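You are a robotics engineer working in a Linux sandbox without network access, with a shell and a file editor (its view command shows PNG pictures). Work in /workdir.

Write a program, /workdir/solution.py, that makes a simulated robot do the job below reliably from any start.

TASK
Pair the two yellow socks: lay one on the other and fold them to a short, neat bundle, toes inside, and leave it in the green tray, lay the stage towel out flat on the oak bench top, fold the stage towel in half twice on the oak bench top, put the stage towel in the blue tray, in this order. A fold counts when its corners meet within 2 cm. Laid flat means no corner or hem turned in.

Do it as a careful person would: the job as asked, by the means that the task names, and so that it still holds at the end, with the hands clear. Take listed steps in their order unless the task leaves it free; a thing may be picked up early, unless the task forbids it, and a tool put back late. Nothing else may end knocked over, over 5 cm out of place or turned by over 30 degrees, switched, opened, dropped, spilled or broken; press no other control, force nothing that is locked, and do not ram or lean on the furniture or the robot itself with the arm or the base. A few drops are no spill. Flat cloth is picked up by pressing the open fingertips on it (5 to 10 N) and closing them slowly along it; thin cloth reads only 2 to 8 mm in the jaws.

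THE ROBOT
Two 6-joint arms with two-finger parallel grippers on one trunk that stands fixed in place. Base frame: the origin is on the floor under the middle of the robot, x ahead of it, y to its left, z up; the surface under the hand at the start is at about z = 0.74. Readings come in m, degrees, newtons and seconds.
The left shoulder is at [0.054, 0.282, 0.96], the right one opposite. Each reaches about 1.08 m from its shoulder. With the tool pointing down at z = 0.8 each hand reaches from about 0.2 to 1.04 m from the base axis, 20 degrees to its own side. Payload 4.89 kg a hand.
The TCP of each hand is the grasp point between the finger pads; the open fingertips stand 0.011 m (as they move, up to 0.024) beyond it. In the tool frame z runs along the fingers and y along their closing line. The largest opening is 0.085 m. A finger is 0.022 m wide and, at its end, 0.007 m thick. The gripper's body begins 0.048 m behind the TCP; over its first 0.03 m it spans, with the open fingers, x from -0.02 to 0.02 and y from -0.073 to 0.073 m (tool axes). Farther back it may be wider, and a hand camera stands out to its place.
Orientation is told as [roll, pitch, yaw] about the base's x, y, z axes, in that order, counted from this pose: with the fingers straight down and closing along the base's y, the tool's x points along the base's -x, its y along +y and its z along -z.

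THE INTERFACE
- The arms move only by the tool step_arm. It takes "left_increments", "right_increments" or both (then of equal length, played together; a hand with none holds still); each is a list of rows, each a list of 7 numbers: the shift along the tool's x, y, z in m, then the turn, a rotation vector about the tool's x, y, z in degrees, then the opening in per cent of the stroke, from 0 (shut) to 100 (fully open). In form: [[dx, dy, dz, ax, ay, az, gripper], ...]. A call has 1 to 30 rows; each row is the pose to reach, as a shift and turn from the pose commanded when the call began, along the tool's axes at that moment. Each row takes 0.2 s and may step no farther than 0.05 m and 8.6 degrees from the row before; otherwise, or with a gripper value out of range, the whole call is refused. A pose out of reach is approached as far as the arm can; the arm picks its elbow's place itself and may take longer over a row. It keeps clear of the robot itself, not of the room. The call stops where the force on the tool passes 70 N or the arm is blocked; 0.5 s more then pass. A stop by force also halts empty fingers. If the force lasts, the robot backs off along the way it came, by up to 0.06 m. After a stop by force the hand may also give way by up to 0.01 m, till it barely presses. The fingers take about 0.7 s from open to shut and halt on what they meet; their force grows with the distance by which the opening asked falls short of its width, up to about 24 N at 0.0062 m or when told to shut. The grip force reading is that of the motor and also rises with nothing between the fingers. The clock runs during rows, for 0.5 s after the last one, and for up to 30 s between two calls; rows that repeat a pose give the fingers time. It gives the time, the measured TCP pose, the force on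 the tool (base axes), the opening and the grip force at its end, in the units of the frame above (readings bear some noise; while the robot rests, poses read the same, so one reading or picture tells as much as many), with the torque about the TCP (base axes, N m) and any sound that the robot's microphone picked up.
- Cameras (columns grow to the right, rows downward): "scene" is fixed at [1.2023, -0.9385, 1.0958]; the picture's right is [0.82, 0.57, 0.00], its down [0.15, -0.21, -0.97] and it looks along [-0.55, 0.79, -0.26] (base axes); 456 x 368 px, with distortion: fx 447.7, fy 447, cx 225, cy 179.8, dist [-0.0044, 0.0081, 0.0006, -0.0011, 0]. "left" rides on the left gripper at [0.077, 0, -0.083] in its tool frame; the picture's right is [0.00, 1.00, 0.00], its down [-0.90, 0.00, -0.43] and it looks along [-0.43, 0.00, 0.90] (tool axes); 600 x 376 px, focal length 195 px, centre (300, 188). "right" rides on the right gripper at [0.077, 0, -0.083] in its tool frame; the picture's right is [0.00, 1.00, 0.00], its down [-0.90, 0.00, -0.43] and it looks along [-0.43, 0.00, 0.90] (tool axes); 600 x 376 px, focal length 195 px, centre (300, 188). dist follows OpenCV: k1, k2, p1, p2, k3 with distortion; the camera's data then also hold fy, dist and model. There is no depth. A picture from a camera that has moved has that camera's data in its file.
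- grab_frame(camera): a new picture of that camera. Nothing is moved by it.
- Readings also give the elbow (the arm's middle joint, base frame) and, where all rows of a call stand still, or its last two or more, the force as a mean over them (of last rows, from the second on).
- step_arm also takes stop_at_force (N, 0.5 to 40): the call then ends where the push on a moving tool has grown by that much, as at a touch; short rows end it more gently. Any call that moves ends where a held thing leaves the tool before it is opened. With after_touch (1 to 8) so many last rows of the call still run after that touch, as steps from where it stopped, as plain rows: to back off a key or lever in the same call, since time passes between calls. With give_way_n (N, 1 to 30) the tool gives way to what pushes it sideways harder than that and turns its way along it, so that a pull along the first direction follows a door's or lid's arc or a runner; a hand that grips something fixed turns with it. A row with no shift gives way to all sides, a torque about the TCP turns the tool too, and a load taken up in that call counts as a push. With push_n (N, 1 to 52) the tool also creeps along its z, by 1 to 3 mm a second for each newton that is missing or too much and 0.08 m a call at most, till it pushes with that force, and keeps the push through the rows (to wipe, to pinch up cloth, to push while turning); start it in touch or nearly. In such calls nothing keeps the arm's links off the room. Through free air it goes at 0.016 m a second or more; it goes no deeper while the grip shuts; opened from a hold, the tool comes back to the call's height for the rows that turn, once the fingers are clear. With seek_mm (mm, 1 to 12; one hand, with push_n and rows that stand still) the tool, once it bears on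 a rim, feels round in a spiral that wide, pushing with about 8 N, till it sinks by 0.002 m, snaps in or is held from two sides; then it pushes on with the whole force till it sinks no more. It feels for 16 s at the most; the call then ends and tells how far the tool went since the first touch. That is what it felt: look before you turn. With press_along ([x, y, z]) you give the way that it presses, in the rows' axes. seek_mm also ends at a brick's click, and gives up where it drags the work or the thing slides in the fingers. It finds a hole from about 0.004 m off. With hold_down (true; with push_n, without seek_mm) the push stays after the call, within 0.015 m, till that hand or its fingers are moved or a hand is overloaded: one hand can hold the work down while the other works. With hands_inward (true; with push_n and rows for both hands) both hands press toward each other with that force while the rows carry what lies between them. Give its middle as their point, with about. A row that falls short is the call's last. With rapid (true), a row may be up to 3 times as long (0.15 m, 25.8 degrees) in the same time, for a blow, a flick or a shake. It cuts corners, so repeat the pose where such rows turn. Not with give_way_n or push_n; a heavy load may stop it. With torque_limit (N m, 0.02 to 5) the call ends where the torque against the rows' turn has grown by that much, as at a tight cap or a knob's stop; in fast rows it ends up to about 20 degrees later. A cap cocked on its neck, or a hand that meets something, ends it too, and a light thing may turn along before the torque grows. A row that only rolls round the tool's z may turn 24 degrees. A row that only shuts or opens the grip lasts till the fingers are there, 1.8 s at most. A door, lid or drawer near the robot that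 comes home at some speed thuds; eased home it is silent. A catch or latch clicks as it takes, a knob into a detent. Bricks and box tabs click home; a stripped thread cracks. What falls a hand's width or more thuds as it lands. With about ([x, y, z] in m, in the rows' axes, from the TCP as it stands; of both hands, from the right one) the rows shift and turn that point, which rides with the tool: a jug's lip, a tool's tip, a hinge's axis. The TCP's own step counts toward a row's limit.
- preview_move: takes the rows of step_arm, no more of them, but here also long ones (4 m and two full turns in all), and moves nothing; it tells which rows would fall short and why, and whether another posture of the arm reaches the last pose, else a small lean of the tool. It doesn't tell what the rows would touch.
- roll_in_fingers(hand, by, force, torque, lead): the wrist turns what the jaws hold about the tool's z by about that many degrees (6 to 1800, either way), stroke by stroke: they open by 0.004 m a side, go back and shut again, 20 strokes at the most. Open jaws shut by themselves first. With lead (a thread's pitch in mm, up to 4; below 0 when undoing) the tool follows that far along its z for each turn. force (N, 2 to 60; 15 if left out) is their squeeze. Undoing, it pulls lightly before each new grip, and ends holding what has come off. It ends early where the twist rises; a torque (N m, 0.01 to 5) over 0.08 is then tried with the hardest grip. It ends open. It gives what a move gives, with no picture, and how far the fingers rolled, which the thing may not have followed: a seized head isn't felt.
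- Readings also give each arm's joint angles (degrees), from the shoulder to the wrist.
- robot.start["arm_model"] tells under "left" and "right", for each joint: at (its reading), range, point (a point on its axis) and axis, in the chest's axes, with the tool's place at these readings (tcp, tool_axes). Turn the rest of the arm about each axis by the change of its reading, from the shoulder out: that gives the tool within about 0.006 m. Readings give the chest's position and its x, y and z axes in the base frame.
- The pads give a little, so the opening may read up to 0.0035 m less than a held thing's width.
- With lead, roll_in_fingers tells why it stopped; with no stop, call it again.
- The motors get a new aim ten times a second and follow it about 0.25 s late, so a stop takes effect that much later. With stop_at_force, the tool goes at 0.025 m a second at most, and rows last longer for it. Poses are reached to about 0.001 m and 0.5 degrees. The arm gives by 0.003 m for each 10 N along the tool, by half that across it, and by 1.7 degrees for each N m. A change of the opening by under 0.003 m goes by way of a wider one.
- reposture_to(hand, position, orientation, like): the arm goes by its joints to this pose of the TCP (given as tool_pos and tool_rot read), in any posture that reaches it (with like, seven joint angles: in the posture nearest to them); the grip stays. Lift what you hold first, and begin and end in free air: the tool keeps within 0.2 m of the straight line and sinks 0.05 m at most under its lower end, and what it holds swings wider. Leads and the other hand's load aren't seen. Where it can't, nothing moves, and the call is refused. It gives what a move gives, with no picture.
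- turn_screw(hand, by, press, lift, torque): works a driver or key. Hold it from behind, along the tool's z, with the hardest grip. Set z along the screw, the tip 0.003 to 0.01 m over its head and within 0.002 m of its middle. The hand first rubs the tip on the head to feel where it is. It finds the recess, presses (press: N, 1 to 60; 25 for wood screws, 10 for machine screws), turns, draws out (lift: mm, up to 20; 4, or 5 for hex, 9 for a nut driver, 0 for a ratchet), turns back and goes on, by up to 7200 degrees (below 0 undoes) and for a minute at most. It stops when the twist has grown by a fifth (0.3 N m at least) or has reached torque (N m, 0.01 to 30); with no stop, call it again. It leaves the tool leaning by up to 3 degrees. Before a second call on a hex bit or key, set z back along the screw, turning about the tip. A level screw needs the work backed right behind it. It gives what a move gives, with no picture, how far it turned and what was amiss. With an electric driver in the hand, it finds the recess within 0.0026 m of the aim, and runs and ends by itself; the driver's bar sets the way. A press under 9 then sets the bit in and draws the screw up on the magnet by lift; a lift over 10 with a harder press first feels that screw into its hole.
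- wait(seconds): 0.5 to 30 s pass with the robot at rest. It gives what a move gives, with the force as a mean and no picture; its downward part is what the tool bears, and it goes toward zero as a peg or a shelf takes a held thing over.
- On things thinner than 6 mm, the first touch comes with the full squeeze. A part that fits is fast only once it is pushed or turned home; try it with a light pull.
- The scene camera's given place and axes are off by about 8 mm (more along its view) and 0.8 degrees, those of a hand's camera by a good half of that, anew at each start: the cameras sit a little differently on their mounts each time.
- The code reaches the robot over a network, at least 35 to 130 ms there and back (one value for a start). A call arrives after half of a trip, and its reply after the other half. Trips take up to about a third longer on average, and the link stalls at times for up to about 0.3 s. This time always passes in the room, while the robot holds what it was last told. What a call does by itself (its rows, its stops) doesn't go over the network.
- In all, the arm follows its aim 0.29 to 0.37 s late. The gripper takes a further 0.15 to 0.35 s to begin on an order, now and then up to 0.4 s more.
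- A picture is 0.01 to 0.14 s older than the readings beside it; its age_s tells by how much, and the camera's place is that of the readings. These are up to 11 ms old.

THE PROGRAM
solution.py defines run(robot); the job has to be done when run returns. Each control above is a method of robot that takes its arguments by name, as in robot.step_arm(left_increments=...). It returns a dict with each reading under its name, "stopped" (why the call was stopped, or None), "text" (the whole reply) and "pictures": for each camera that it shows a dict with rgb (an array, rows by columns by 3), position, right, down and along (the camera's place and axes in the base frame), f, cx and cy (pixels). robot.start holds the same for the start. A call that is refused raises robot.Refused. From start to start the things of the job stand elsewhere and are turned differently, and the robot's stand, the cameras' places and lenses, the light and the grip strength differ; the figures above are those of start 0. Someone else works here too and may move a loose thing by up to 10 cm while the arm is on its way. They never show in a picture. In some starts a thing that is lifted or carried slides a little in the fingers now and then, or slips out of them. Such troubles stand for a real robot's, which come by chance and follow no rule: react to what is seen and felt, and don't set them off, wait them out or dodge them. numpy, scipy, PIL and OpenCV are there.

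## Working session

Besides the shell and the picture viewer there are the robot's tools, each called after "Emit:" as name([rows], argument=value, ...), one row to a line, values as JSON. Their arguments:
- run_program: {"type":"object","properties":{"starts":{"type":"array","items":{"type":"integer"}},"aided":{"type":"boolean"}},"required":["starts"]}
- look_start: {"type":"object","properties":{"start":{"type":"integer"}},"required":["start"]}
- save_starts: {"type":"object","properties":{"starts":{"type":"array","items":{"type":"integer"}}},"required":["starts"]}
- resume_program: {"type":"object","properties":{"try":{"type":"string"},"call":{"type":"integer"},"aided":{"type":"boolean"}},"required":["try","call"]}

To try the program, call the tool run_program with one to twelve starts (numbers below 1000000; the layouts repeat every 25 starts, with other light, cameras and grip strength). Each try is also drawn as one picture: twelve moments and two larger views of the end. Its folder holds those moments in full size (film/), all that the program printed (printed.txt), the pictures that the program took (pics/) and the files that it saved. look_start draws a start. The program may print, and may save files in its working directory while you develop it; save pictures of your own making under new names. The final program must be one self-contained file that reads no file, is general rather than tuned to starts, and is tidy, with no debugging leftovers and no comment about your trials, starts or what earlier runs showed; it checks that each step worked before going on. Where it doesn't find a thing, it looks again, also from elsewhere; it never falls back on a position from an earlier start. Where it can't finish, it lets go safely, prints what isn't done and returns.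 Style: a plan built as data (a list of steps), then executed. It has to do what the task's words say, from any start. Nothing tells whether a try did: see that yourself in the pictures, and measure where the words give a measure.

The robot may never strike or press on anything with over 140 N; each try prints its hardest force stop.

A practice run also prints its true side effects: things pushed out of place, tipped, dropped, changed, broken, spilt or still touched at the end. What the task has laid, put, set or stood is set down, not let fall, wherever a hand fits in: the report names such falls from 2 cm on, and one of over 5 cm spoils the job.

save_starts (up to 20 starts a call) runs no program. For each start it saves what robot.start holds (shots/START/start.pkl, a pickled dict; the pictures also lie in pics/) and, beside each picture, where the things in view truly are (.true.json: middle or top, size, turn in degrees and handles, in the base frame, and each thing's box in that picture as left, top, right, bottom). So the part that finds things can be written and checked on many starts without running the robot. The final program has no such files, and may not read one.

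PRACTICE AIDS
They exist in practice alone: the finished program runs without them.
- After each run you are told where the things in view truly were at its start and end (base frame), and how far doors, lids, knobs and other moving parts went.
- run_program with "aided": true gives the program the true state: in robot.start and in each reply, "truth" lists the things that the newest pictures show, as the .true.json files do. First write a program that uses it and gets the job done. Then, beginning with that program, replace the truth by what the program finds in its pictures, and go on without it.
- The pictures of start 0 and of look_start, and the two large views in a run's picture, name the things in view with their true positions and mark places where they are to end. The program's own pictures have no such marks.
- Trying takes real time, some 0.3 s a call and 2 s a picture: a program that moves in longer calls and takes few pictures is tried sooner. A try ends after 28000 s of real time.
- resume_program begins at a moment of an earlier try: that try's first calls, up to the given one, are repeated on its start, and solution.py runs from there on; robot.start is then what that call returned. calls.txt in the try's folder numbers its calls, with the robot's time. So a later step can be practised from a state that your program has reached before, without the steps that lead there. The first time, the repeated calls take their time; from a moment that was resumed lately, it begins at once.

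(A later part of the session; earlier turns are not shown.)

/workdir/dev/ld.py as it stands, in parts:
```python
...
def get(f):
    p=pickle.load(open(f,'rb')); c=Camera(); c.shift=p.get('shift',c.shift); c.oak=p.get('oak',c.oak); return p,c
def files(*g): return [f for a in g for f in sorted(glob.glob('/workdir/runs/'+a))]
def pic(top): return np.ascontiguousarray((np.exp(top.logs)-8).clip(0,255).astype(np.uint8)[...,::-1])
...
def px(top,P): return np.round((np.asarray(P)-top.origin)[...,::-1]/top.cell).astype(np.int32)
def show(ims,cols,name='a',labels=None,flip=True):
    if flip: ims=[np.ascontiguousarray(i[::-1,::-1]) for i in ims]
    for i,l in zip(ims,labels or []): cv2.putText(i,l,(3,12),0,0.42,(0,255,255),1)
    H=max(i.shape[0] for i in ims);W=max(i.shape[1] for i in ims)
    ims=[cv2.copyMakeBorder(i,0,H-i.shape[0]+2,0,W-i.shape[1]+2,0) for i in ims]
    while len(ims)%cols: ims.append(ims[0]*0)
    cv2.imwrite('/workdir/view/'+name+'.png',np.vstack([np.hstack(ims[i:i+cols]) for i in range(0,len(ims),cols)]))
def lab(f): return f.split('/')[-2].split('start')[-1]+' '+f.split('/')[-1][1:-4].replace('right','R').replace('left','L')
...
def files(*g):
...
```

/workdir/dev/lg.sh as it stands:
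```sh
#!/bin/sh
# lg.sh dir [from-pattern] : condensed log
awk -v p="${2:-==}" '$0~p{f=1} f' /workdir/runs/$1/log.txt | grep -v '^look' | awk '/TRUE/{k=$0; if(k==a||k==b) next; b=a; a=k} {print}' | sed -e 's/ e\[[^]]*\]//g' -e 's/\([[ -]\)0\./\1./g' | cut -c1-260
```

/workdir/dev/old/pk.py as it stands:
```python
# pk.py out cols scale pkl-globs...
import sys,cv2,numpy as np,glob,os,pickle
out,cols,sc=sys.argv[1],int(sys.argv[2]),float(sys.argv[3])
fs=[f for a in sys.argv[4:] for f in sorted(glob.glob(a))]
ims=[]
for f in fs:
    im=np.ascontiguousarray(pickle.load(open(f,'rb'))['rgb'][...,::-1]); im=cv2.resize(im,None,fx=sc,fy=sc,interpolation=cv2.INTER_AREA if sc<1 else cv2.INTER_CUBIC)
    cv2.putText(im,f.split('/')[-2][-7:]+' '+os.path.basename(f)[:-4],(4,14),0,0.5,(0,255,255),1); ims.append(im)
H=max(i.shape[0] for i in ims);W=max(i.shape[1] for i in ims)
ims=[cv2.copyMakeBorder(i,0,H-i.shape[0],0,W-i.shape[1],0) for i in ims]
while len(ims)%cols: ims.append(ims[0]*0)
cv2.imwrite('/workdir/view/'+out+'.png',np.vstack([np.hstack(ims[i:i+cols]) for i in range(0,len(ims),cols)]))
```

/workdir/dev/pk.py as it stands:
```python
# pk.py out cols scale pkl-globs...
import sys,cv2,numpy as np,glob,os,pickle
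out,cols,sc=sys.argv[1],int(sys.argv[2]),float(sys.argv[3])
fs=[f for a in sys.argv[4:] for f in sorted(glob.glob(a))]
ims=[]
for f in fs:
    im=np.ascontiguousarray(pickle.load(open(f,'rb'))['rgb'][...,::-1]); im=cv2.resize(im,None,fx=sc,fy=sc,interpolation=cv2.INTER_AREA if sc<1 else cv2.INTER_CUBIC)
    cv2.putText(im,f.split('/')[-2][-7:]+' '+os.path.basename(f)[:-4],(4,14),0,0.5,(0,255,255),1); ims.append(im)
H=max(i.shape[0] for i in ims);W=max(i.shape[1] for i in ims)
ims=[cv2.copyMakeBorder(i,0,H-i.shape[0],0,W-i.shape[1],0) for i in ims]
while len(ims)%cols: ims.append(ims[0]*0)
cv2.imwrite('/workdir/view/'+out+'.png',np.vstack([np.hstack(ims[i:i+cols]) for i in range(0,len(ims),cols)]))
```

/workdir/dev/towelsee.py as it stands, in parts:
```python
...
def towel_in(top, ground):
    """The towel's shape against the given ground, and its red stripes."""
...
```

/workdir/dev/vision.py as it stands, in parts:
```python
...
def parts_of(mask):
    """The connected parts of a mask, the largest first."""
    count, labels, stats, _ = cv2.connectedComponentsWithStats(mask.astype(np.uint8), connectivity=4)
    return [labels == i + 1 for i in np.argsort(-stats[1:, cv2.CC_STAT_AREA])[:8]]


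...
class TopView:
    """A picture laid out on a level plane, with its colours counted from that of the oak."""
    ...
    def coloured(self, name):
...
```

Emit:
run_program(starts=[100,101,102,103,104,105,106,107,108,109,110,111])

```text
start 100: the program ran to its end; ended at 239 s after 130 calls; force stops 0; side effects: none; picture: runs/024_start100/film.png
truly, at the start (base frame, m): green tray inside top [0.943, -0.358, 0.744], turned -87.0 degrees; yellow sock middle [0.729, 0.008, 0.742]; yellow sock middle [0.891, 0.009, 0.743]; stage towel middle [0.809, 0.403, 0.768]; oak bench top top [0.949, -0.15, 0.74], turned -90.0 degrees; blue tray inside top [0.711, -0.434, 0.744], turned -89.0 degrees; grey basket middle [0.832, 0.406, 0.775], turned -94.0 degrees; blue tray middle [0.711, -0.434, 0.757], turned -89.0 degrees
truly, at the end (base frame, m): green tray inside top [0.943, -0.358, 0.744], turned -87.0 degrees; yellow sock middle [0.947, -0.361, 0.76]; yellow sock middle [0.941, -0.363, 0.76]; stage towel middle [0.708, -0.443, 0.757]; oak bench top top [0.949, -0.15, 0.74], turned -90.0 degrees; blue tray inside top [0.711, -0.434, 0.744], turned -89.0 degrees; blue tray middle [0.711, -0.434, 0.757], turned -89.0 degrees; grey basket middle [0.832, 0.406, 0.775], turned -94.0 degrees

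start 101: the program ran to its end; ended at 242 s after 130 calls; force stops 0; side effects: none; picture: runs/024_start101/film.png
truly, at the start (base frame, m): green tray inside top [0.935, -0.426, 0.744], turned -93.0 degrees; yellow sock middle [0.891, -0.058, 0.742]; yellow sock middle [0.68, -0.083, 0.743]; stage towel middle [0.809, 0.352, 0.768]; oak bench top top [0.949, -0.2, 0.74], turned -90.0 degrees; blue tray inside top [0.697, -0.424, 0.744], turned -94.0 degrees; blue tray middle [0.697, -0.424, 0.757], turned -94.0 degrees; grey basket middle [0.841, 0.331, 0.775], turned -88.0 degrees
truly, at the end (base frame, m): green tray inside top [0.935, -0.426, 0.744], turned -93.0 degrees; yellow sock middle [0.946, -0.419, 0.759]; yellow sock middle [0.949, -0.421, 0.759]; stage towel middle [0.692, -0.419, 0.756]; oak bench top top [0.949, -0.2, 0.74], turned -90.0 degrees; blue tray inside top [0.697, -0.424, 0.744], turned -94.0 degrees; blue tray middle [0.697, -0.424, 0.757], turned -94.0 degrees; grey basket middle [0.845, 0.332, 0.775], turned -88.0 degrees

start 102: the program ran to its end; ended at 244 s after 132 calls; force stops 0; side effects: none; picture: runs/024_start102/film.png
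truly, at the start (base frame, m): green tray inside top [0.927, -0.47, 0.744], turned -90.0 degrees; yellow sock middle [0.729, -0.099, 0.742]; yellow sock middle [0.89, -0.144, 0.743]; stage towel middle [0.809, 0.303, 0.767]; oak bench top top [0.949, -0.25, 0.74], turned -90.0 degrees; blue tray inside top [0.696, -0.503, 0.744], turned -87.0 degrees; grey basket middle [0.836, 0.304, 0.775], turned -84.0 degrees; blue tray middle [0.696, -0.503, 0.757], turned -87.0 degrees
truly, at the end (base frame, m): green tray inside top [0.927, -0.47, 0.744], turned -90.0 degrees; yellow sock middle [0.936, -0.473, 0.76]; yellow sock middle [0.935, -0.47, 0.76]; stage towel middle [0.708, -0.503, 0.757]; oak bench top top [0.949, -0.25, 0.74], turned -90.0 degrees; blue tray inside top [0.696, -0.503, 0.744], turned -87.0 degrees; blue tray middle [0.696, -0.503, 0.757], turned -87.0 degrees; grey basket middle [0.836, 0.304, 0.775], turned -84.0 degrees
fold the towel in half again: the towel has been moved

start 103: the program ran to its end; ended at 252 s after 128 calls; force stops 0; side effects: none; picture: runs/024_start103/film.png
truly, at the start (base frame, m): green tray inside top [0.941, -0.369, 0.744], turned -85.0 degrees; yellow sock middle [0.891, -0.034, 0.742]; yellow sock middle [0.73, -0.007, 0.743]; stage towel middle [0.809, 0.402, 0.768]; oak bench top top [0.949, -0.15, 0.74], turned -90.0 degrees; blue tray inside top [0.692, -0.44, 0.744], turned -93.0 degrees; grey basket middle [0.842, 0.384, 0.775], turned -90.0 degrees
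truly, at the end (base frame, m): green tray inside top [0.941, -0.369, 0.744], turned -85.0 degrees; yellow sock middle [0.933, -0.377, 0.76]; yellow sock middle [0.951, -0.38, 0.759]; stage towel middle [0.698, -0.419, 0.759]; oak bench top top [0.949, -0.15, 0.74], turned -90.0 degrees; blue tray inside top [0.692, -0.44, 0.744], turned -93.0 degrees; blue tray middle [0.692, -0.44, 0.757], turned -93.0 degrees; grey basket middle [0.842, 0.384, 0.775], turned -90.0 degrees
Not done: put the towel in the blue tray

start 104: the program ran to its end; ended at 287 s after 145 calls; force stops 0; side effects: none; picture: runs/024_start104/film.png
truly, at the start (base frame, m): green tray inside top [0.924, -0.422, 0.744], turned -91.0 degrees; yellow sock middle [0.729, -0.055, 0.742]; yellow sock middle [0.891, -0.069, 0.743]; stage towel middle [0.808, 0.353, 0.767]; oak bench top top [0.949, -0.2, 0.74], turned -90.0 degrees; blue tray inside top [0.701, -0.424, 0.744], turned -88.0 degrees; blue tray middle [0.701, -0.424, 0.757], turned -88.0 degrees; grey basket middle [0.848, 0.371, 0.775], turned -91.0 degrees
truly, at the end (base frame, m): green tray inside top [0.924, -0.422, 0.744], turned -91.0 degrees; yellow sock middle [0.926, -0.427, 0.759]; yellow sock middle [0.931, -0.424, 0.758]; stage towel middle [0.691, -0.408, 0.757]; oak bench top top [0.949, -0.2, 0.74], turned -90.0 degrees; blue tray inside top [0.701, -0.424, 0.744], turned -88.0 degrees; blue tray middle [0.701, -0.424, 0.757], turned -88.0 degrees; grey basket middle [0.853, 0.371, 0.775], turned -91.0 degrees
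put the towel in the blue tray: a layer has stayed behind

start 105: the program ran to its end; ended at 239 s after 126 calls; force stops 0; side effects: none; picture: runs/024_start105/film.png
truly, at the start (base frame, m): green tray inside top [0.94, -0.429, 0.744], turned -82.0 degrees; yellow sock middle [0.681, -0.034, 0.742]; yellow sock middle [0.939, -0.092, 0.743]; stage towel middle [0.808, 0.352, 0.767]; oak bench top top [0.949, -0.2, 0.74], turned -90.0 degrees; blue tray inside top [0.693, -0.477, 0.744], turned -86.0 degrees; grey basket middle [0.834, 0.342, 0.775], turned -92.0 degrees; blue tray middle [0.693, -0.477, 0.757], turned -86.0 degrees
truly, at the end (base frame, m): green tray inside top [0.94, -0.429, 0.744], turned -82.0 degrees; yellow sock middle [0.916, -0.431, 0.761]; yellow sock middle [0.917, -0.433, 0.761]; stage towel middle [0.69, -0.474, 0.757]; oak bench top top [0.949, -0.2, 0.74], turned -90.0 degrees; blue tray inside top [0.693, -0.477, 0.744], turned -86.0 degrees; blue tray middle [0.693, -0.477, 0.757], turned -86.0 degrees; grey basket middle [0.839, 0.34, 0.775], turned -91.0 degrees

start 106: the program ran to its end; ended at 68 s after 36 calls; force stops 0; side effects: none; picture: runs/024_start106/film.png
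truly, at the start (base frame, m): green tray inside top [0.928, -0.433, 0.744], turned -80.0 degrees; yellow sock middle [0.68, -0.08, 0.742]; yellow sock middle [0.939, -0.068, 0.742]; stage towel middle [0.809, 0.352, 0.768]; oak bench top top [0.949, -0.2, 0.74], turned -90.0 degrees; blue tray inside top [0.686, -0.483, 0.744], turned -91.0 degrees; grey basket middle [0.815, 0.314, 0.775], turned -86.0 degrees; blue tray middle [0.686, -0.483, 0.757], turned -91.0 degrees
truly, at the end (base frame, m): green tray inside top [0.928, -0.433, 0.744], turned -80.0 degrees; yellow sock middle [0.913, -0.104, 0.747]; yellow sock middle [0.938, -0.098, 0.742]; stage towel middle [0.809, 0.352, 0.768]; oak bench top top [0.949, -0.2, 0.74], turned -90.0 degrees; blue tray inside top [0.686, -0.483, 0.744], turned -91.0 degrees; blue tray middle [0.686, -0.483, 0.757], turned -91.0 degrees; grey basket middle [0.815, 0.314, 0.775], turned -86.0 degrees
fold the toes in: no way to take the toes
fold the toes in: no way to take the toes
fold the toes in: no way to take the toes
fold the toes in: no way to take the toes
Not done: fold the toes in; fold the socks to a bundle; put the bundle in the green tray; bring the basket within reach; lay the towel out flat; fold the towel in half; fold the towel in half again; put the towel in the blue tray

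start 107: the program ran to its end; ended at 260 s after 126 calls; force stops 0; side effects: none; picture: runs/024_start107/film.png
truly, at the start (base frame, m): green tray inside top [0.933, -0.516, 0.744], turned -91.0 degrees; yellow sock middle [0.68, -0.148, 0.742]; yellow sock middle [0.94, -0.188, 0.743]; stage towel middle [0.809, 0.252, 0.767]; oak bench top top [0.949, -0.3, 0.74], turned -90.0 degrees; blue tray inside top [0.696, -0.544, 0.744], turned -85.0 degrees; grey basket middle [0.822, 0.222, 0.775], turned -90.0 degrees
truly, at the end (base frame, m): green tray inside top [0.933, -0.516, 0.744], turned -91.0 degrees; yellow sock middle [0.914, -0.514, 0.759]; yellow sock middle [0.924, -0.518, 0.76]; stage towel middle [0.69, -0.534, 0.756]; oak bench top top [0.949, -0.3, 0.74], turned -90.0 degrees; blue tray inside top [0.696, -0.544, 0.744], turned -85.0 degrees; blue tray middle [0.696, -0.544, 0.757], turned -85.0 degrees; grey basket middle [0.828, 0.222, 0.775], turned -89.0 degrees

start 108: the program ran to its end; ended at 282 s after 135 calls; force stops 0; side effects: none; picture: runs/024_start108/film.png
truly, at the start (base frame, m): green tray inside top [0.934, -0.298, 0.744], turned -93.0 degrees; yellow sock middle [0.73, 0.052, 0.742]; yellow sock middle [0.94, 0.028, 0.743]; stage towel middle [0.808, 0.453, 0.767]; oak bench top top [0.949, -0.1, 0.74], turned -90.0 degrees; blue tray inside top [0.692, -0.326, 0.744], turned -90.0 degrees; grey basket middle [0.816, 0.458, 0.775], turned -87.0 degrees; blue tray middle [0.692, -0.326, 0.757], turned -90.0 degrees
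truly, at the end (base frame, m): green tray inside top [0.934, -0.298, 0.744], turned -93.0 degrees; yellow sock middle [0.915, -0.309, 0.76]; yellow sock middle [0.91, -0.307, 0.76]; stage towel middle [0.688, -0.302, 0.758]; oak bench top top [0.949, -0.1, 0.74], turned -90.0 degrees; blue tray inside top [0.692, -0.326, 0.744], turned -90.0 degrees; blue tray middle [0.692, -0.326, 0.757], turned -90.0 degrees; grey basket middle [0.792, 0.442, 0.775], turned -86.0 degrees
Not done: put the towel in the blue tray

start 109: the program ran to its end; ended at 237 s after 120 calls; force stops 0; side effects: none; picture: runs/024_start109/film.png
truly, at the start (base frame, m): green tray inside top [0.929, -0.488, 0.744], turned -89.0 degrees; yellow sock middle [0.681, -0.118, 0.742]; yellow sock middle [0.891, -0.104, 0.743]; stage towel middle [0.809, 0.302, 0.768]; oak bench top top [0.949, -0.25, 0.74], turned -90.0 degrees; blue tray inside top [0.7, -0.472, 0.744], turned -92.0 degrees; blue tray middle [0.7, -0.472, 0.757], turned -92.0 degrees; green tray middle [0.929, -0.488, 0.757], turned -89.0 degrees; grey basket middle [0.81, 0.305, 0.775], turned -92.0 degrees
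truly, at the end (base frame, m): yellow sock middle [0.932, -0.48, 0.759]; yellow sock middle [0.935, -0.479, 0.759]; stage towel middle [0.7, -0.467, 0.756]; oak bench top top [0.949, -0.25, 0.74], turned -90.0 degrees; blue tray inside top [0.7, -0.472, 0.744], turned -92.0 degrees; blue tray middle [0.7, -0.472, 0.757], turned -92.0 degrees; grey basket middle [0.81, 0.305, 0.775], turned -92.0 degrees

start 110: the program ran to its end; ended at 220 s after 120 calls; force stops 0; side effects: none; picture: runs/024_start110/film.png
truly, at the start (base frame, m): green tray inside top [0.94, -0.424, 0.744], turned -83.0 degrees; yellow sock middle [0.891, -0.067, 0.742]; yellow sock middle [0.73, -0.039, 0.743]; stage towel middle [0.809, 0.353, 0.767]; oak bench top top [0.949, -0.2, 0.74], turned -90.0 degrees; blue tray inside top [0.702, -0.476, 0.744], turned -94.0 degrees; grey basket middle [0.81, 0.343, 0.775], turned -87.0 degrees; blue tray middle [0.702, -0.476, 0.757], turned -94.0 degrees
truly, at the end (base frame, m): green tray inside top [0.94, -0.424, 0.744], turned -83.0 degrees; yellow sock middle [0.946, -0.428, 0.76]; yellow sock middle [0.947, -0.425, 0.76]; stage towel middle [0.703, -0.469, 0.757]; oak bench top top [0.949, -0.2, 0.74], turned -90.0 degrees; blue tray inside top [0.702, -0.476, 0.744], turned -94.0 degrees; blue tray middle [0.702, -0.476, 0.757], turned -94.0 degrees; grey basket middle [0.809, 0.343, 0.775], turned -87.0 degrees

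start 111: the program ran to its end; ended at 248 s after 130 calls; force stops 0; side effects: none; picture: runs/024_start111/film.png
truly, at the start (base frame, m): green tray inside top [0.928, -0.416, 0.744], turned -95.0 degrees; yellow sock middle [0.89, -0.068, 0.742]; yellow sock middle [0.681, -0.061, 0.743]; stage towel middle [0.809, 0.352, 0.768]; oak bench top top [0.949, -0.2, 0.74], turned -90.0 degrees; blue tray inside top [0.691, -0.509, 0.744], turned -91.0 degrees; grey basket middle [0.833, 0.34, 0.775], turned -89.0 degrees; blue tray middle [0.691, -0.509, 0.757], turned -91.0 degrees; green tray middle [0.928, -0.416, 0.757], turned -95.0 degrees
truly, at the end (base frame, m): green tray inside top [0.928, -0.416, 0.744], turned -95.0 degrees; yellow sock middle [0.939, -0.421, 0.759]; yellow sock middle [0.939, -0.42, 0.759]; stage towel middle [0.691, -0.487, 0.757]; oak bench top top [0.949, -0.2, 0.74], turned -90.0 degrees; blue tray inside top [0.691, -0.51, 0.744], turned -91.0 degrees; blue tray middle [0.691, -0.51, 0.757], turned -91.0 degrees; grey basket middle [0.833, 0.34, 0.775], turned -89.0 degrees
Not done: put the towel in the blue tray
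```

```bash
cd /workdir/dev; cat > cv.py <<'E'
# cv.py out cols half cell z globs : top views centred on the cloth
exec(open('/workdir/dev/ld.py').read())
out,cols,half,cell,z=sys.argv[1],int(sys.argv[2]),float(sys.argv[3]),float(sys.argv[4]),float(sys.argv[5])
ims=[];L=[]
for f in files(*sys.argv[6:]):
    p,c=get(f); ctr=np.array(p['focus'][0])
    t=TopView(p,c,[(ctr[0]-.2,ctr[0]+.2),(ctr[1]-.2,ctr[1]+.2)],z,.004)
    m=parts_of(towel_in(t,'oak')[0] if 'towel' in f else t.coloured('sock'))
    if m: g=t.grid[m[0]]; ctr=(g.min(0)+g.max(0))/2
    t=TopView(p,c,[(ctr[0]-half,ctr[0]+half),(ctr[1]-half,ctr[1]+half)],z,cell); im=pic(t)
    im=np.clip(255*(im/np.percentile(im,99.5))**1.7,0,255).astype(np.uint8)
    for x in np.arange(.5,1.2,.05):
        for y in np.arange(-.8,.7,.05): cv2.drawMarker(im,tuple(map(int,px(t,(x,y)))),(255,60,0),0,3)
    ims.append(im); L.append(lab(f)+' %.2f %.2f'%tuple(ctr))
show(ims,cols,out,L)
E
python3 cv.py a 4 .16 .001 .758 '024_start*:stow_towel'; python3 cv.py b 4 .14 .0009 .758 '024_start*:quarter_towel'; python3 cv.py c 6 .11 .001 .765 '024_start*:stow_bundle'; for s in 100 101 102 103 104 105 107 108 109 110 111; do echo $s $(grep -E '^(front|RESULT|stacked|bundle)' ../runs/024_start$s/log.txt | sed -e "s/'//g" -e 's/\([[ -]\)0\./\1./g'); done
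```

```text
100 front .549 stacked 1.076 bundle [.106, .116] -.027 RESULT 1 {left: [.02, -.006, .006], right: [.013, .004, .008]} RESULT 2 {left: [.03, .01, -.005], right: [.016, .011, .009]}
101 front .55 stacked 1.053 bundle [.107, .12] -.014 RESULT 1 {left: [.01, .0, .002], right: [.018, .0, -.004]} RESULT 2 {left: [.022, .021, -.029], right: [.013, .02, .006]}
102 front .55 stacked 1.008 bundle [.106, .114] -.019 RESULT 1 {left: [.036, -.004, .006], right: [.013, -.008, -.0]} RESULT 2 {left: [.027, .01, .002], right: [.024, .0, .0]}
103 front .552 stacked 1.244 bundle [.114, .126] -.024 RESULT 1 {left: [.027, -.002, .004], right: [.018, -.004, -.002]} RESULT 2 {left: [.026, .022, -.017], right: [.017, .013, .0]}
104 front .545 stacked 1.082 bundle [.122, .122] -.013 RESULT 1 {left: [.031, .004, .004], right: [.01, .004, .012]} RESULT 2 {left: [.023, .033, -.019], right: [.012, .022, .007]}
105 front .552 stacked 1.0 bundle [.109, .12] -.001 RESULT 1 {left: [.035, -.003, .012], right: [.023, -.004, -.004]} RESULT 2 {left: [.034, -.005, .005], right: [.021, .002, .009]}
107 front .549 stacked 1.042 bundle [.11, .13] -.005 RESULT 1 {left: [.026, .002, .006], right: [.013, .002, .006]} RESULT 2 {left: [.034, .024, .002], right: [.021, .012, .01]}
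108 front .551 stacked 1.029 bundle [.104, .121] -.003 RESULT 1 {left: [.011, .018, -.001], right: [.035, .01, -.001]} RESULT 2 {left: [.023, .002, -.003], right: [.026, -.002, .013]}
109 front .549 stacked 1.016 bundle [.104, .112] -.021 RESULT 1 {left: [.03, -.004, .006], right: [.012, -.0, -.001]} RESULT 2 {left: [.03, .016, -.011], right: [.012, .022, .01]}
110 front .55 stacked 1.046 bundle [.106, .119] -.02 RESULT 1 {left: [.019, .012, .003], right: [.033, .001, .008]} RESULT 2 {left: [.018, .037, -.0], right: [.019, .016, .01]}
111 front .551 stacked 1.022 bundle [.111, .112] -.017 RESULT 1 {left: [.031, -.004, .006], right: [.021, .003, .0]} RESULT 2 {left: [.035, -.009, .004], right: [.015, .019, .01]}
```

View /workdir/view/a.png

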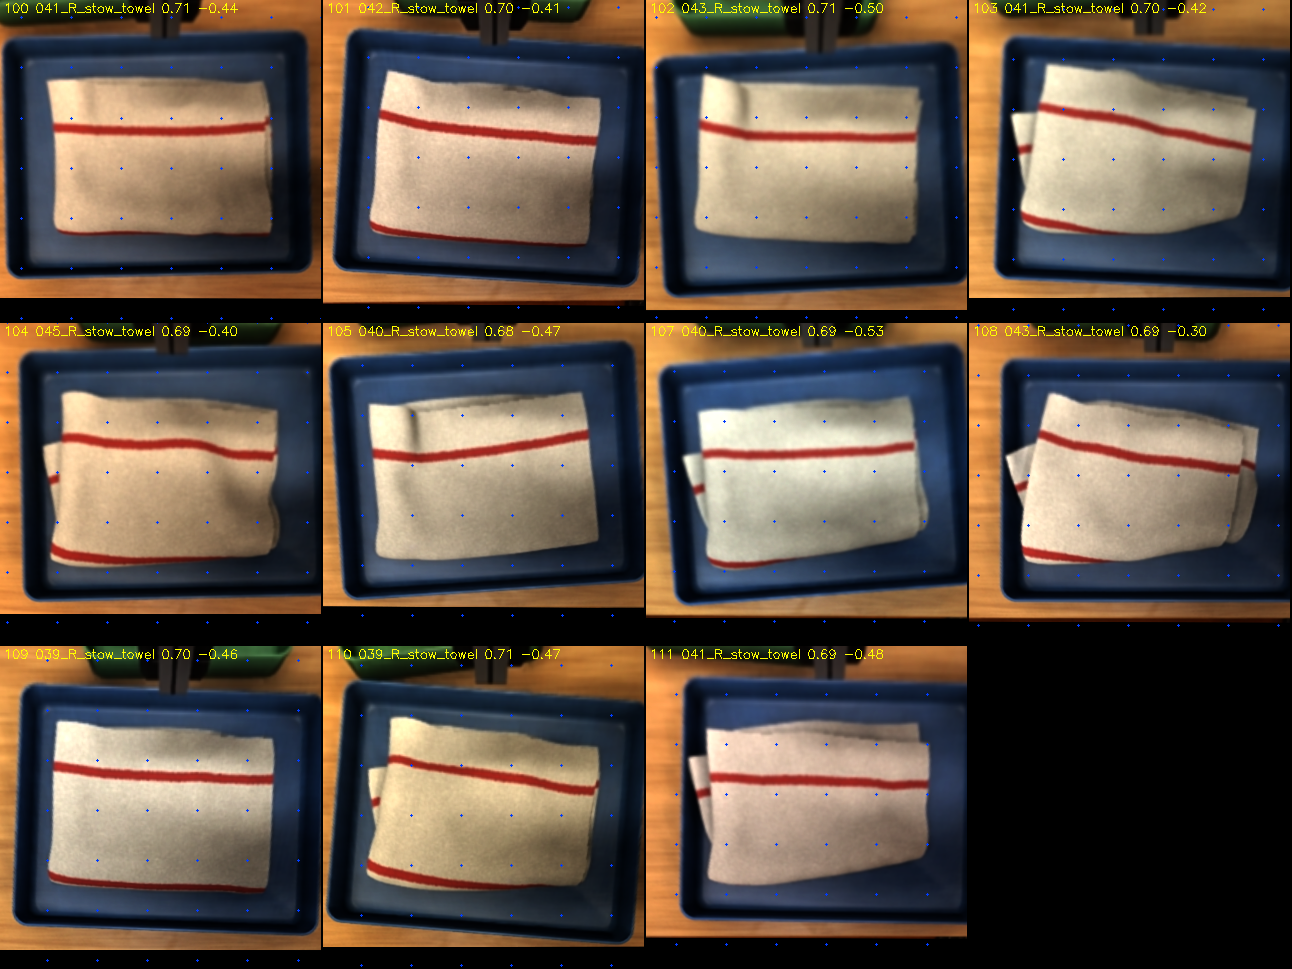

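View /workdir/view/b.png

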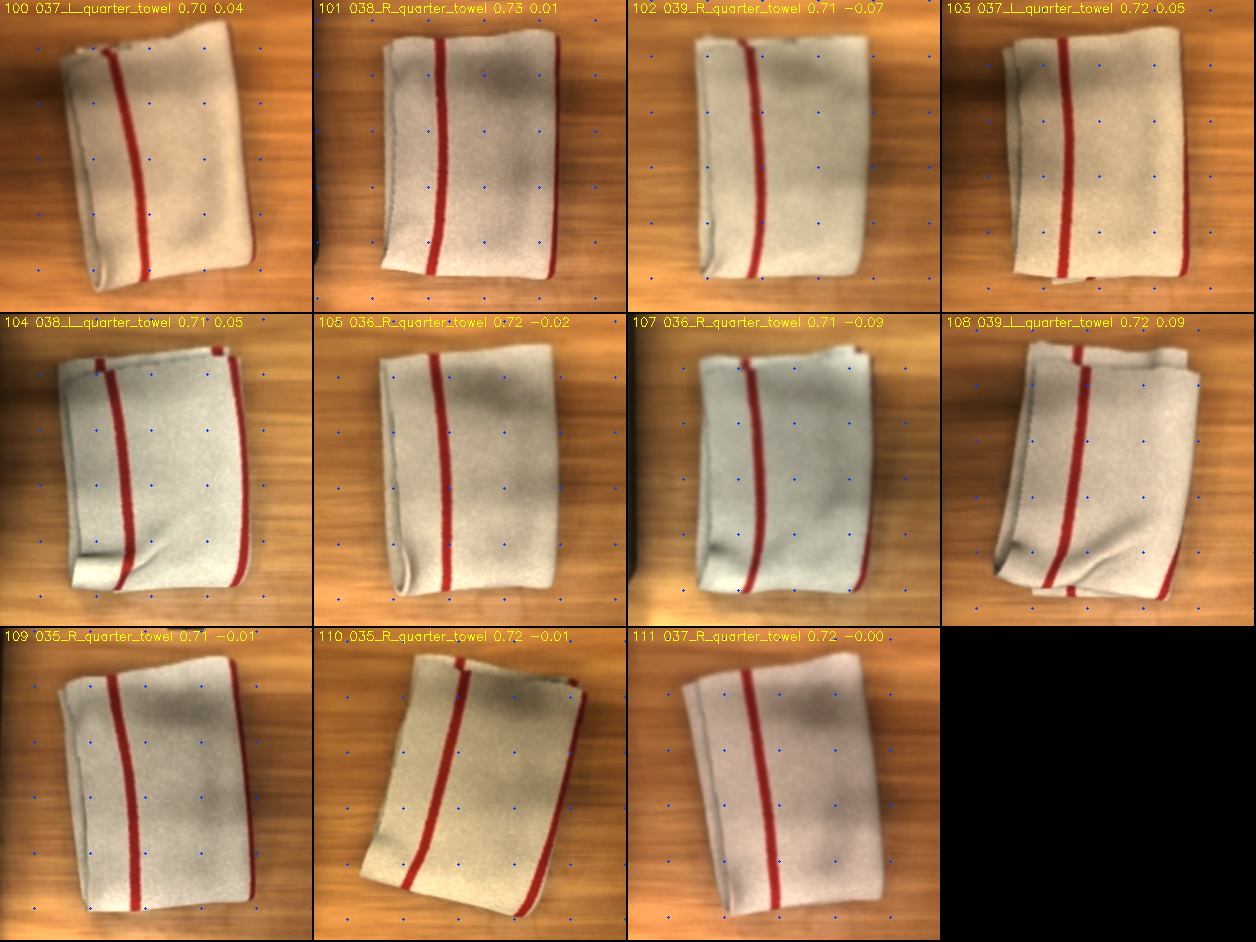

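View /workdir/view/c.png

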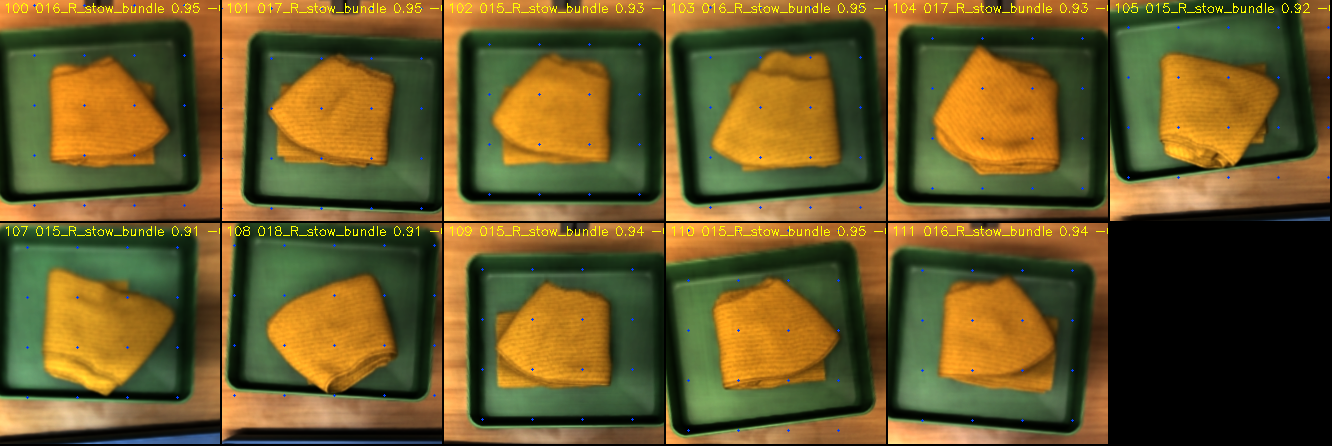

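```bash
cd /workdir/dev; for s in 100 102 109 103 107 110 111; do echo "--- $s"; ./lg.sh 024_start$s '== stow_towel' | grep -v '^find\|^box\|^sheet\|^==' | sed -e 's/l: .* r: /r: /' | cut -c1-170 | sed -n '3,12p'; done; python3 pk.py a 3 0.7 '../runs/024_start10[0237]/v0[34][09]*stow_towel*' '../runs/024_start11[01]/v0[34][089]*stow_towel*'
```

```text
--- 100
confirm .067 .01
[216.4 +4] n4   r: [.798, .056, .745] s277 l[-14.0, 9.0] F[-.1, -.2, .2] gap 55.2
[219.3 +18] n11 {'push_n': 7.0}  r: [.778, .054, .745] s277 l[-14.0, 9.0] F[2.3, 1.2, 6.5] gap 15.3
[220.4 +7] n2   r: [.778, .054, .757] s277 l[-14.0, 9.0] F[-.2, -.2, .2] gap 14.1
[222.0 +11] n5   r: [.744, .049, .805] s277 l[-14.0, 9.0] F[-.2, -.1, -1.4] gap 14.1
peel right 0 111
[225.7 +30] n15   r: [.712, -.133, .795] s180 l[11.0, -.0] F[-.3, .1, .0] gap 12.6
[230.8 +32] n22   r: [.712, -.508, .764] s180 l[11.0, -.0] F[-.6, .2, 2.0] gap 12.6
[232.2 +8] n3   r: [.712, -.508, .764] s180 l[11.0, -.0] F[.2, .3, .1] gap 20.6
[234.9 +10] n10   r: [.712, -.527, .834] s180 l[11.0, -.0] F[-.1, -1.2, .3] gap 57.7
--- 102
confirm .038 .009
[221.6 +3] n4   r: [.807, -.069, .745] s270 l[-18.0, .0] F[-.2, -.4, .1] gap 55.2
[224.5 +17] n11 {'push_n': 7.0}  r: [.787, -.069, .745] s270 l[-18.0, .0] F[-1.2, -1.7, 9.5] gap 8.7
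[225.6 +8] n2   r: [.787, -.069, .757] s270 l[-18.0, .0] F[.1, .4, .5] gap 8.4
[227.3 +13] n5   r: [.752, -.07, .805] s270 l[-18.0, -.0] F[.0, -.5, .1] gap 8.4
peel right 0 110
[231.2 +27] n15   r: [.7, -.243, .795] s183 l[.0, .0] F[.0, .4, -.4] gap 7.6
[236.0 +30] n20   r: [.699, -.575, .764] s183 l[.0, .0] F[.3, 1.4, 1.2] gap 7.3
[237.5 +8] n3   r: [.699, -.575, .764] s183 l[.0, .0] F[.3, -.1, .6] gap 14.8
[240.2 +11] n10   r: [.7, -.596, .834] s183 l[.0, .0] F[-.5, .1, -.3] gap 57.4
--- 109
confirm .05 .009
[212.7 +6] n4   r: [.808, -.005, .745] s276 l[-13.0, -1.0] F[-.6, -.1, .0] gap 54.9
[216.4 +22] n11 {'push_n': 7.0}  r: [.788, -.007, .745] s276 l[-13.0, -1.0] F[2.0, -.1, 8.9] gap 9.8
[217.6 +7] n2   r: [.788, -.007, .757] s276 l[-13.0, -1.0] F[.9, .7, 1.2] gap 9.1
[219.4 +9] n5   r: [.755, -.01, .805] s276 l[-13.0, -1.0] F[1.7, .2, -.1] gap 9.1
peel right 0 111
[223.2 +21] n14   r: [.698, -.187, .795] s180 l[-.0, .0] F[.5, .8, .4] gap 7.8
[228.2 +31] n21   r: [.698, -.54, .764] s180 l[-.0, .0] F[-.3, .2, 3.2] gap 7.8
[230.0 +9] n3   r: [.698, -.54, .765] s180 l[-.0, .0] F[.1, -.1, .6] gap 14.8
[232.8 +10] n10   r: [.698, -.561, .835] s180 l[-.0, .0] F[.3, .4, .1] gap 57.4
--- 103
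confirm .074 .011
[229.0 +5] n4   r: [.817, .059, .745] s273 l[-14.0, 16.0] F[-.2, -1.0, -.4] gap 55.6
[232.0 +19] n11 {'push_n': 7.0}  r: [.797, .058, .745] s273 l[-14.0, 16.0] F[2.7, 1.1, 8.1] gap 7.7
[233.2 +9] n2   r: [.797, .058, .757] s273 l[-14.0, 16.0] F[-.4, .2, 3.3] gap 7.2
[234.8 +8] n4   r: [.762, .056, .805] s273 l[-14.0, 16.0] F[.1, .4, .8] gap 6.8
peel right 3 111
[238.9 +18] n15   r: [.69, -.123, .795] s177 l[17.0, -1.0] F[.2, -.1, .5] gap 6.2
[244.1 +18] n22   r: [.692, -.505, .764] s177 l[17.0, -1.0] F[-.1, -.3, 1.4] gap 6.8
[245.9 +4] n3   r: [.692, -.505, .764] s177 l[17.0, -1.0] F[.0, .3, .5] gap 13.3
[248.7 +6] n10   r: [.691, -.527, .834] s177 l[17.0, -1.0] F[.2, -.5, .1] gap 57.5
--- 107
confirm .046 .008
[235.7 +4] n4   r: [.802, -.093, .745] s270 l[-18.0, .0] F[-.5, .2, .3] gap 55.6
[239.3 +19] n11 {'push_n': 7.0}  r: [.782, -.093, .745] s270 l[-18.0, .0] F[.2, 1.1, 9.7] gap 8.4
[240.4 +4] n2   r: [.782, -.093, .757] s270 l[-18.0, .0] F[-.8, 1.0, 1.6] gap 7.8
[242.0 +6] n4   r: [.748, -.092, .805] s270 l[-18.0, .0] F[.4, .7, -.7] gap 7.8
peel right 0 110
[245.9 +14] n15   r: [.702, -.267, .795] s184 l[.0, .0] F[.1, -.3, .8] gap 7.8
[250.9 +15] n21   r: [.699, -.615, .764] s184 l[.0, .0] F[-.4, 1.2, 1.4] gap 7.8
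[252.4 +6] n3   r: [.699, -.615, .764] s184 l[.0, .0] F[-.3, -.2, .9] gap 14.8
[255.2 +8] n10   r: [.701, -.636, .834] s184 l[.0, .0] F[-.8, .4, -.1] gap 57.5
--- 110
confirm .018 .009
[198.2 +5] n4   r: [.815, -.041, .745] s256 l[-17.0, 4.0] F[-.4, -.3, -.3] gap 55.4
[201.0 +16] n11 {'push_n': 7.0}  r: [.796, -.036, .745] s256 l[-17.0, 4.0] F[-1.7, 2.5, 9.8] gap 8.4
[202.1 +8] n2   r: [.796, -.036, .757] s256 l[-17.0, 4.0] F[.1, .2, 1.3] gap 8.1
[203.7 +12] n5   r: [.763, -.027, .805] s256 l[-17.0, 4.0] F[-.2, -.4, .1] gap 8.1
peel right 0 113
[207.5 +27] n15   r: [.691, -.19, .795] s175 l[-.0, .0] F[-.6, .1, .0] gap 7.7
[212.4 +36] n21   r: [.694, -.546, .764] s175 l[-.0, .0] F[-.5, -.2, .9] gap 7.7
[213.8 +10] n3   r: [.694, -.546, .764] s175 l[-.0, .0] F[.0, -.2, .4] gap 14.8
[216.4 +13] n10   r: [.692, -.568, .834] s175 l[-.0, .0] F[-1.0, -.3, .5] gap 56.7
--- 111
confirm .099 .01
[225.2 +6] n4   r: [.816, .008, .745] s278 l[-14.0, 6.0] F[-.4, -.4, 1.4] gap 55.6
[228.2 +17] n11 {'push_n': 7.0}  r: [.797, .006, .745] s278 l[-14.0, 6.0] F[-1.0, 1.2, 8.3] gap 9.7
[229.3 +7] n2   r: [.797, .006, .757] s278 l[-14.0, 6.0] F[-1.4, .9, 2.1] gap 8.7
[230.9 +9] n4   r: [.762, .001, .805] s278 l[-14.0, 6.0] F[-.8, -.6, -.8] gap 8.4
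peel right 0 112
[234.9 +25] n16   r: [.692, -.183, .795] s180 l[8.0, -.0] F[.0, .0, .8] gap 7.9
[240.2 +32] n23   r: [.692, -.572, .764] s180 l[8.0, -.0] F[-.6, 1.2, 2.7] gap 7.9
[241.8 +9] n3   r: [.692, -.572, .765] s180 l[8.0, -.0] F[-.3, -.0, .4] gap 14.9
[244.5 +10] n10   r: [.692, -.594, .835] s180 l[8.0, -.0] F[.6, .3, -.7] gap 57.5
```

View /workdir/runs/024_start111/film.png

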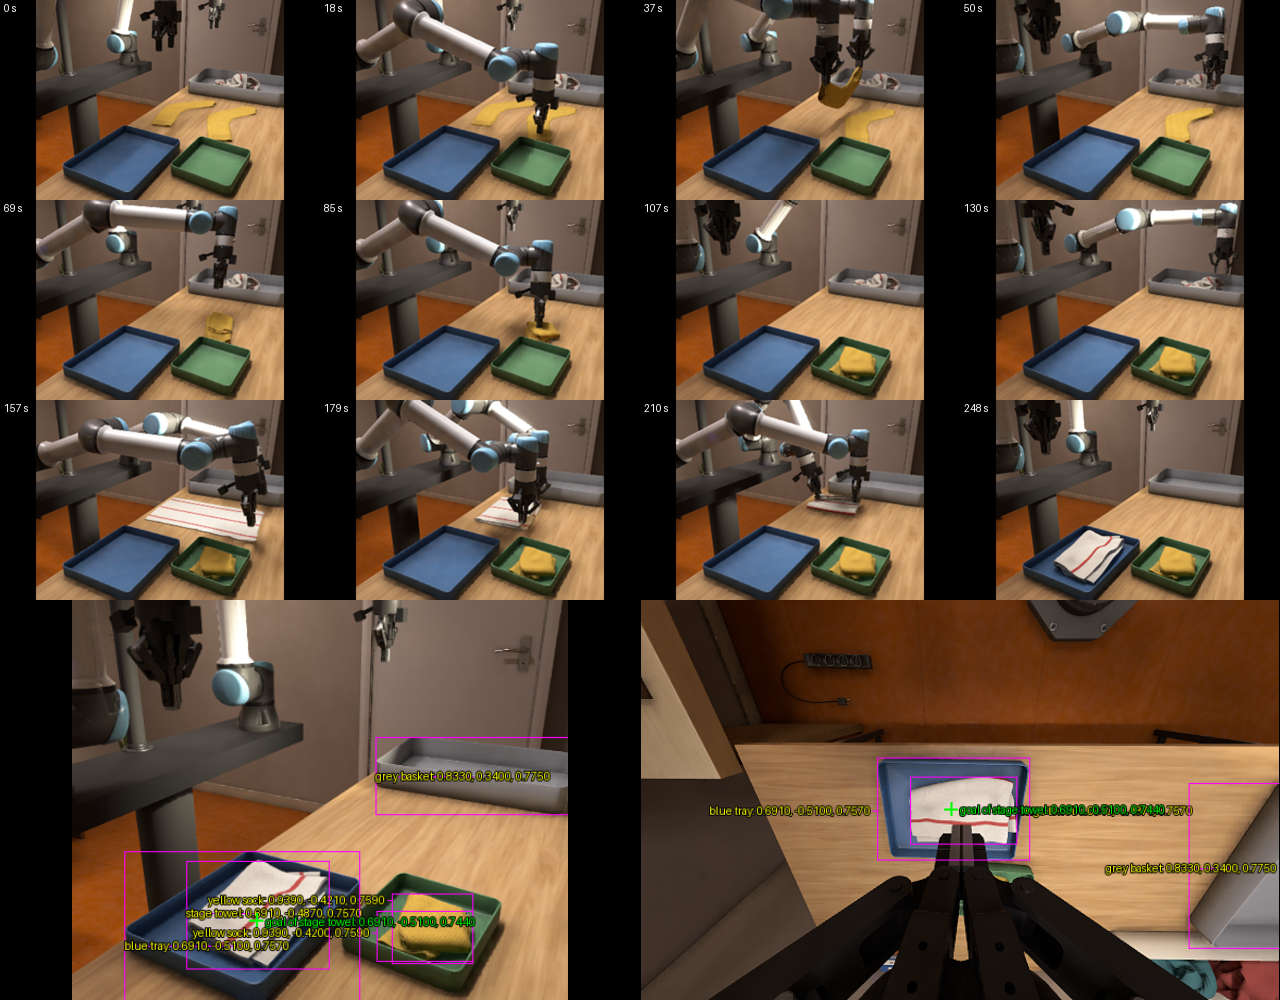

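```bash
cd /workdir/dev; for s in 111 103 107 110; do grep -n -B1 -A1 'stow_towel' ../runs/024_start$s/log.txt | head -4 | cut -c1-120; done; tail -18 ../runs/024_start111/calls.txt | cut -c1-150; cat e11.py | head -40
```

```text
186-VERDICT fold the towel in half again good
187:== stow_towel
188-[219.8 +6] n12   l: [0.55, 0.35, 1.05] s180 l[0.0, 0.0] e[0.7, 0.2, -0.8] F[-0.6, -0.4, -0.5] gap 0.1 r: [0.702, -0.
189:look 38 right stow_towel
182-VERDICT fold the towel in half again good
183:== stow_towel
184-[223.4 +5] n11   l: [0.55, 0.402, 1.05] s180 l[0.0, 0.0] e[-0.9, 3.2, -4.5] F[0.1, -0.6, -0.1] gap 0.3 r: [0.705, -0
185:look 38 right stow_towel
180-VERDICT fold the towel in half again good
181:== stow_towel
182-[230.6 +6] n12   l: [0.55, 0.257, 1.05] s180 l[0.0, 0.0] e[1.5, 0.5, 1.3] F[-0.1, 0.2, 0.2] gap 0.0 r: [0.704, -0.54
183:look 37 right stow_towel
171-VERDICT fold the towel in half again good
172:== stow_towel
173-[193.3 +6] n12   l: [0.55, 0.344, 1.05] s180 l[0.0, 0.0] e[-0.6, 0.0, -1.1] F[-0.1, -0.7, -0.2] gap 0.2 r: [0.709, -
174:look 36 right stow_towel
113 216.6 s step_arm
114 216.6 s grab_frame
115 219.8 s step_arm
116 219.8 s grab_frame
117 223.7 s step_arm
118 223.7 s grab_frame
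119 225.2 s step_arm
120 228.2 s step_arm
121 229.3 s step_arm
122 230.9 s step_arm
123 230.9 s grab_frame
124 234.9 s step_arm
125 240.2 s step_arm
126 241.8 s step_arm
127 244.5 s step_arm
128 246.2 s step_arm
129 246.3 s grab_frame
130 248.0 s step_arm
def main(robot):
    B = Bench(robot); A = B.arms; shown = [0]
    def preview(*legs):
        rows = [{h: in_reach(h, leg[h]) for h in HANDS} for leg in legs]
        r = robot.preview_move(**A.increments(rows)); t = r["text"]
        bad = "short" in t and "other arm" in t
        if shown[0] < 2 or (bad and shown[0] < 4): print({k: v for k, v in r.items() if k != "pictures"}); shown[0] += 1
        log(t[:300].replace("\n", " | "))
        import re
        m = re.findall(r"row (\d+)[^;]*?short by ([\d.]+) m", t)
        return ("X" if "other arm" in t else "r" if m else ".") + (f"{m[0][0]}:{max(float(q[1]) for q in m)*1000:.0f}" if m else "")
    if start_no() % 2 == 0:
        for y in (0.16, 0.21, 0.26, 0.31, 0.36):
            for sn, sf in (((0, 0), (0, 0)), ((0.045, 0.02), (0.035, 0.03)), ((0.045, 0.02), (0.0, 0.0)), ((0.035, -0.03), (0.04, 0.04))):
                out = []
                for nl, nr in ((0, 0), (12, 0), (24, 0), (0, 8), (12, 8), (24, 8)):
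                    P = []
                    for h, c, a, o, nod in (("left", np.array([0.915, y - 0.015]) + sf, 114, 24, nl), ("right", np.array([0.64, y]) + sn, 66, 156, nr)):
                        p = Pinch(h, c + way(a) * 0.013, way(o), a, 0.028, 0.04, 6)
                        p.open, p.shut = (q.but(lean=q.lean - way(a) * nod) for q in (p.open, p.shut)); P.append(p)
                    out.append(preview({"left": P[0].open.but(z=0.88), "right": Pose((0.55, -0.1), 0.95, 90)}, *[{p.hand: p.open.but(z=z) for p in P} for z in (0.85, 0.8, 0.75)], {p.hand: p.shut.but(z=0.75) for p in P}, {p.hand: p.shut.but(z=0.84) for p in P}))
                print(y, sn, sf, out)
    else:
        for yc in (-0.19, -0.12, -0.05, 0.0, 0.045):
            for x in (0.605, 0.645, 0.685):
                out = []
                for far, near in (HANDS, HANDS[::-1]):
                    for nod in (15, 28, 40):
                        def at(y, z, roll, spread=0.0, gap=0.0):
                            return {h: in_reach(h, Pose((xx, yc + y + spread * (1 if h == "left" else -1)), z, 180, (n, roll), gap), way(0), 40) for h, xx, n in ((far, x + 0.185, 0), (near, x, nod))}
                        out.append(preview(at(-0.14, 0.9, 0, 0.15), at(-0.14, 0.82, 6, 0, 0.045), at(-0.14, 0.75, 6, 0, 0.045), at(-0.07, 0.83, 3), at(0.04, 0.83, 0), at(0.12, 0.755, 0), at(0.16, 0.76, 0, 0, 0.02), at(0.16, 0.82, 0, 0, 0.02)))
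                print(yc, x, "farL", out[:3], "farR", out[3:])
```

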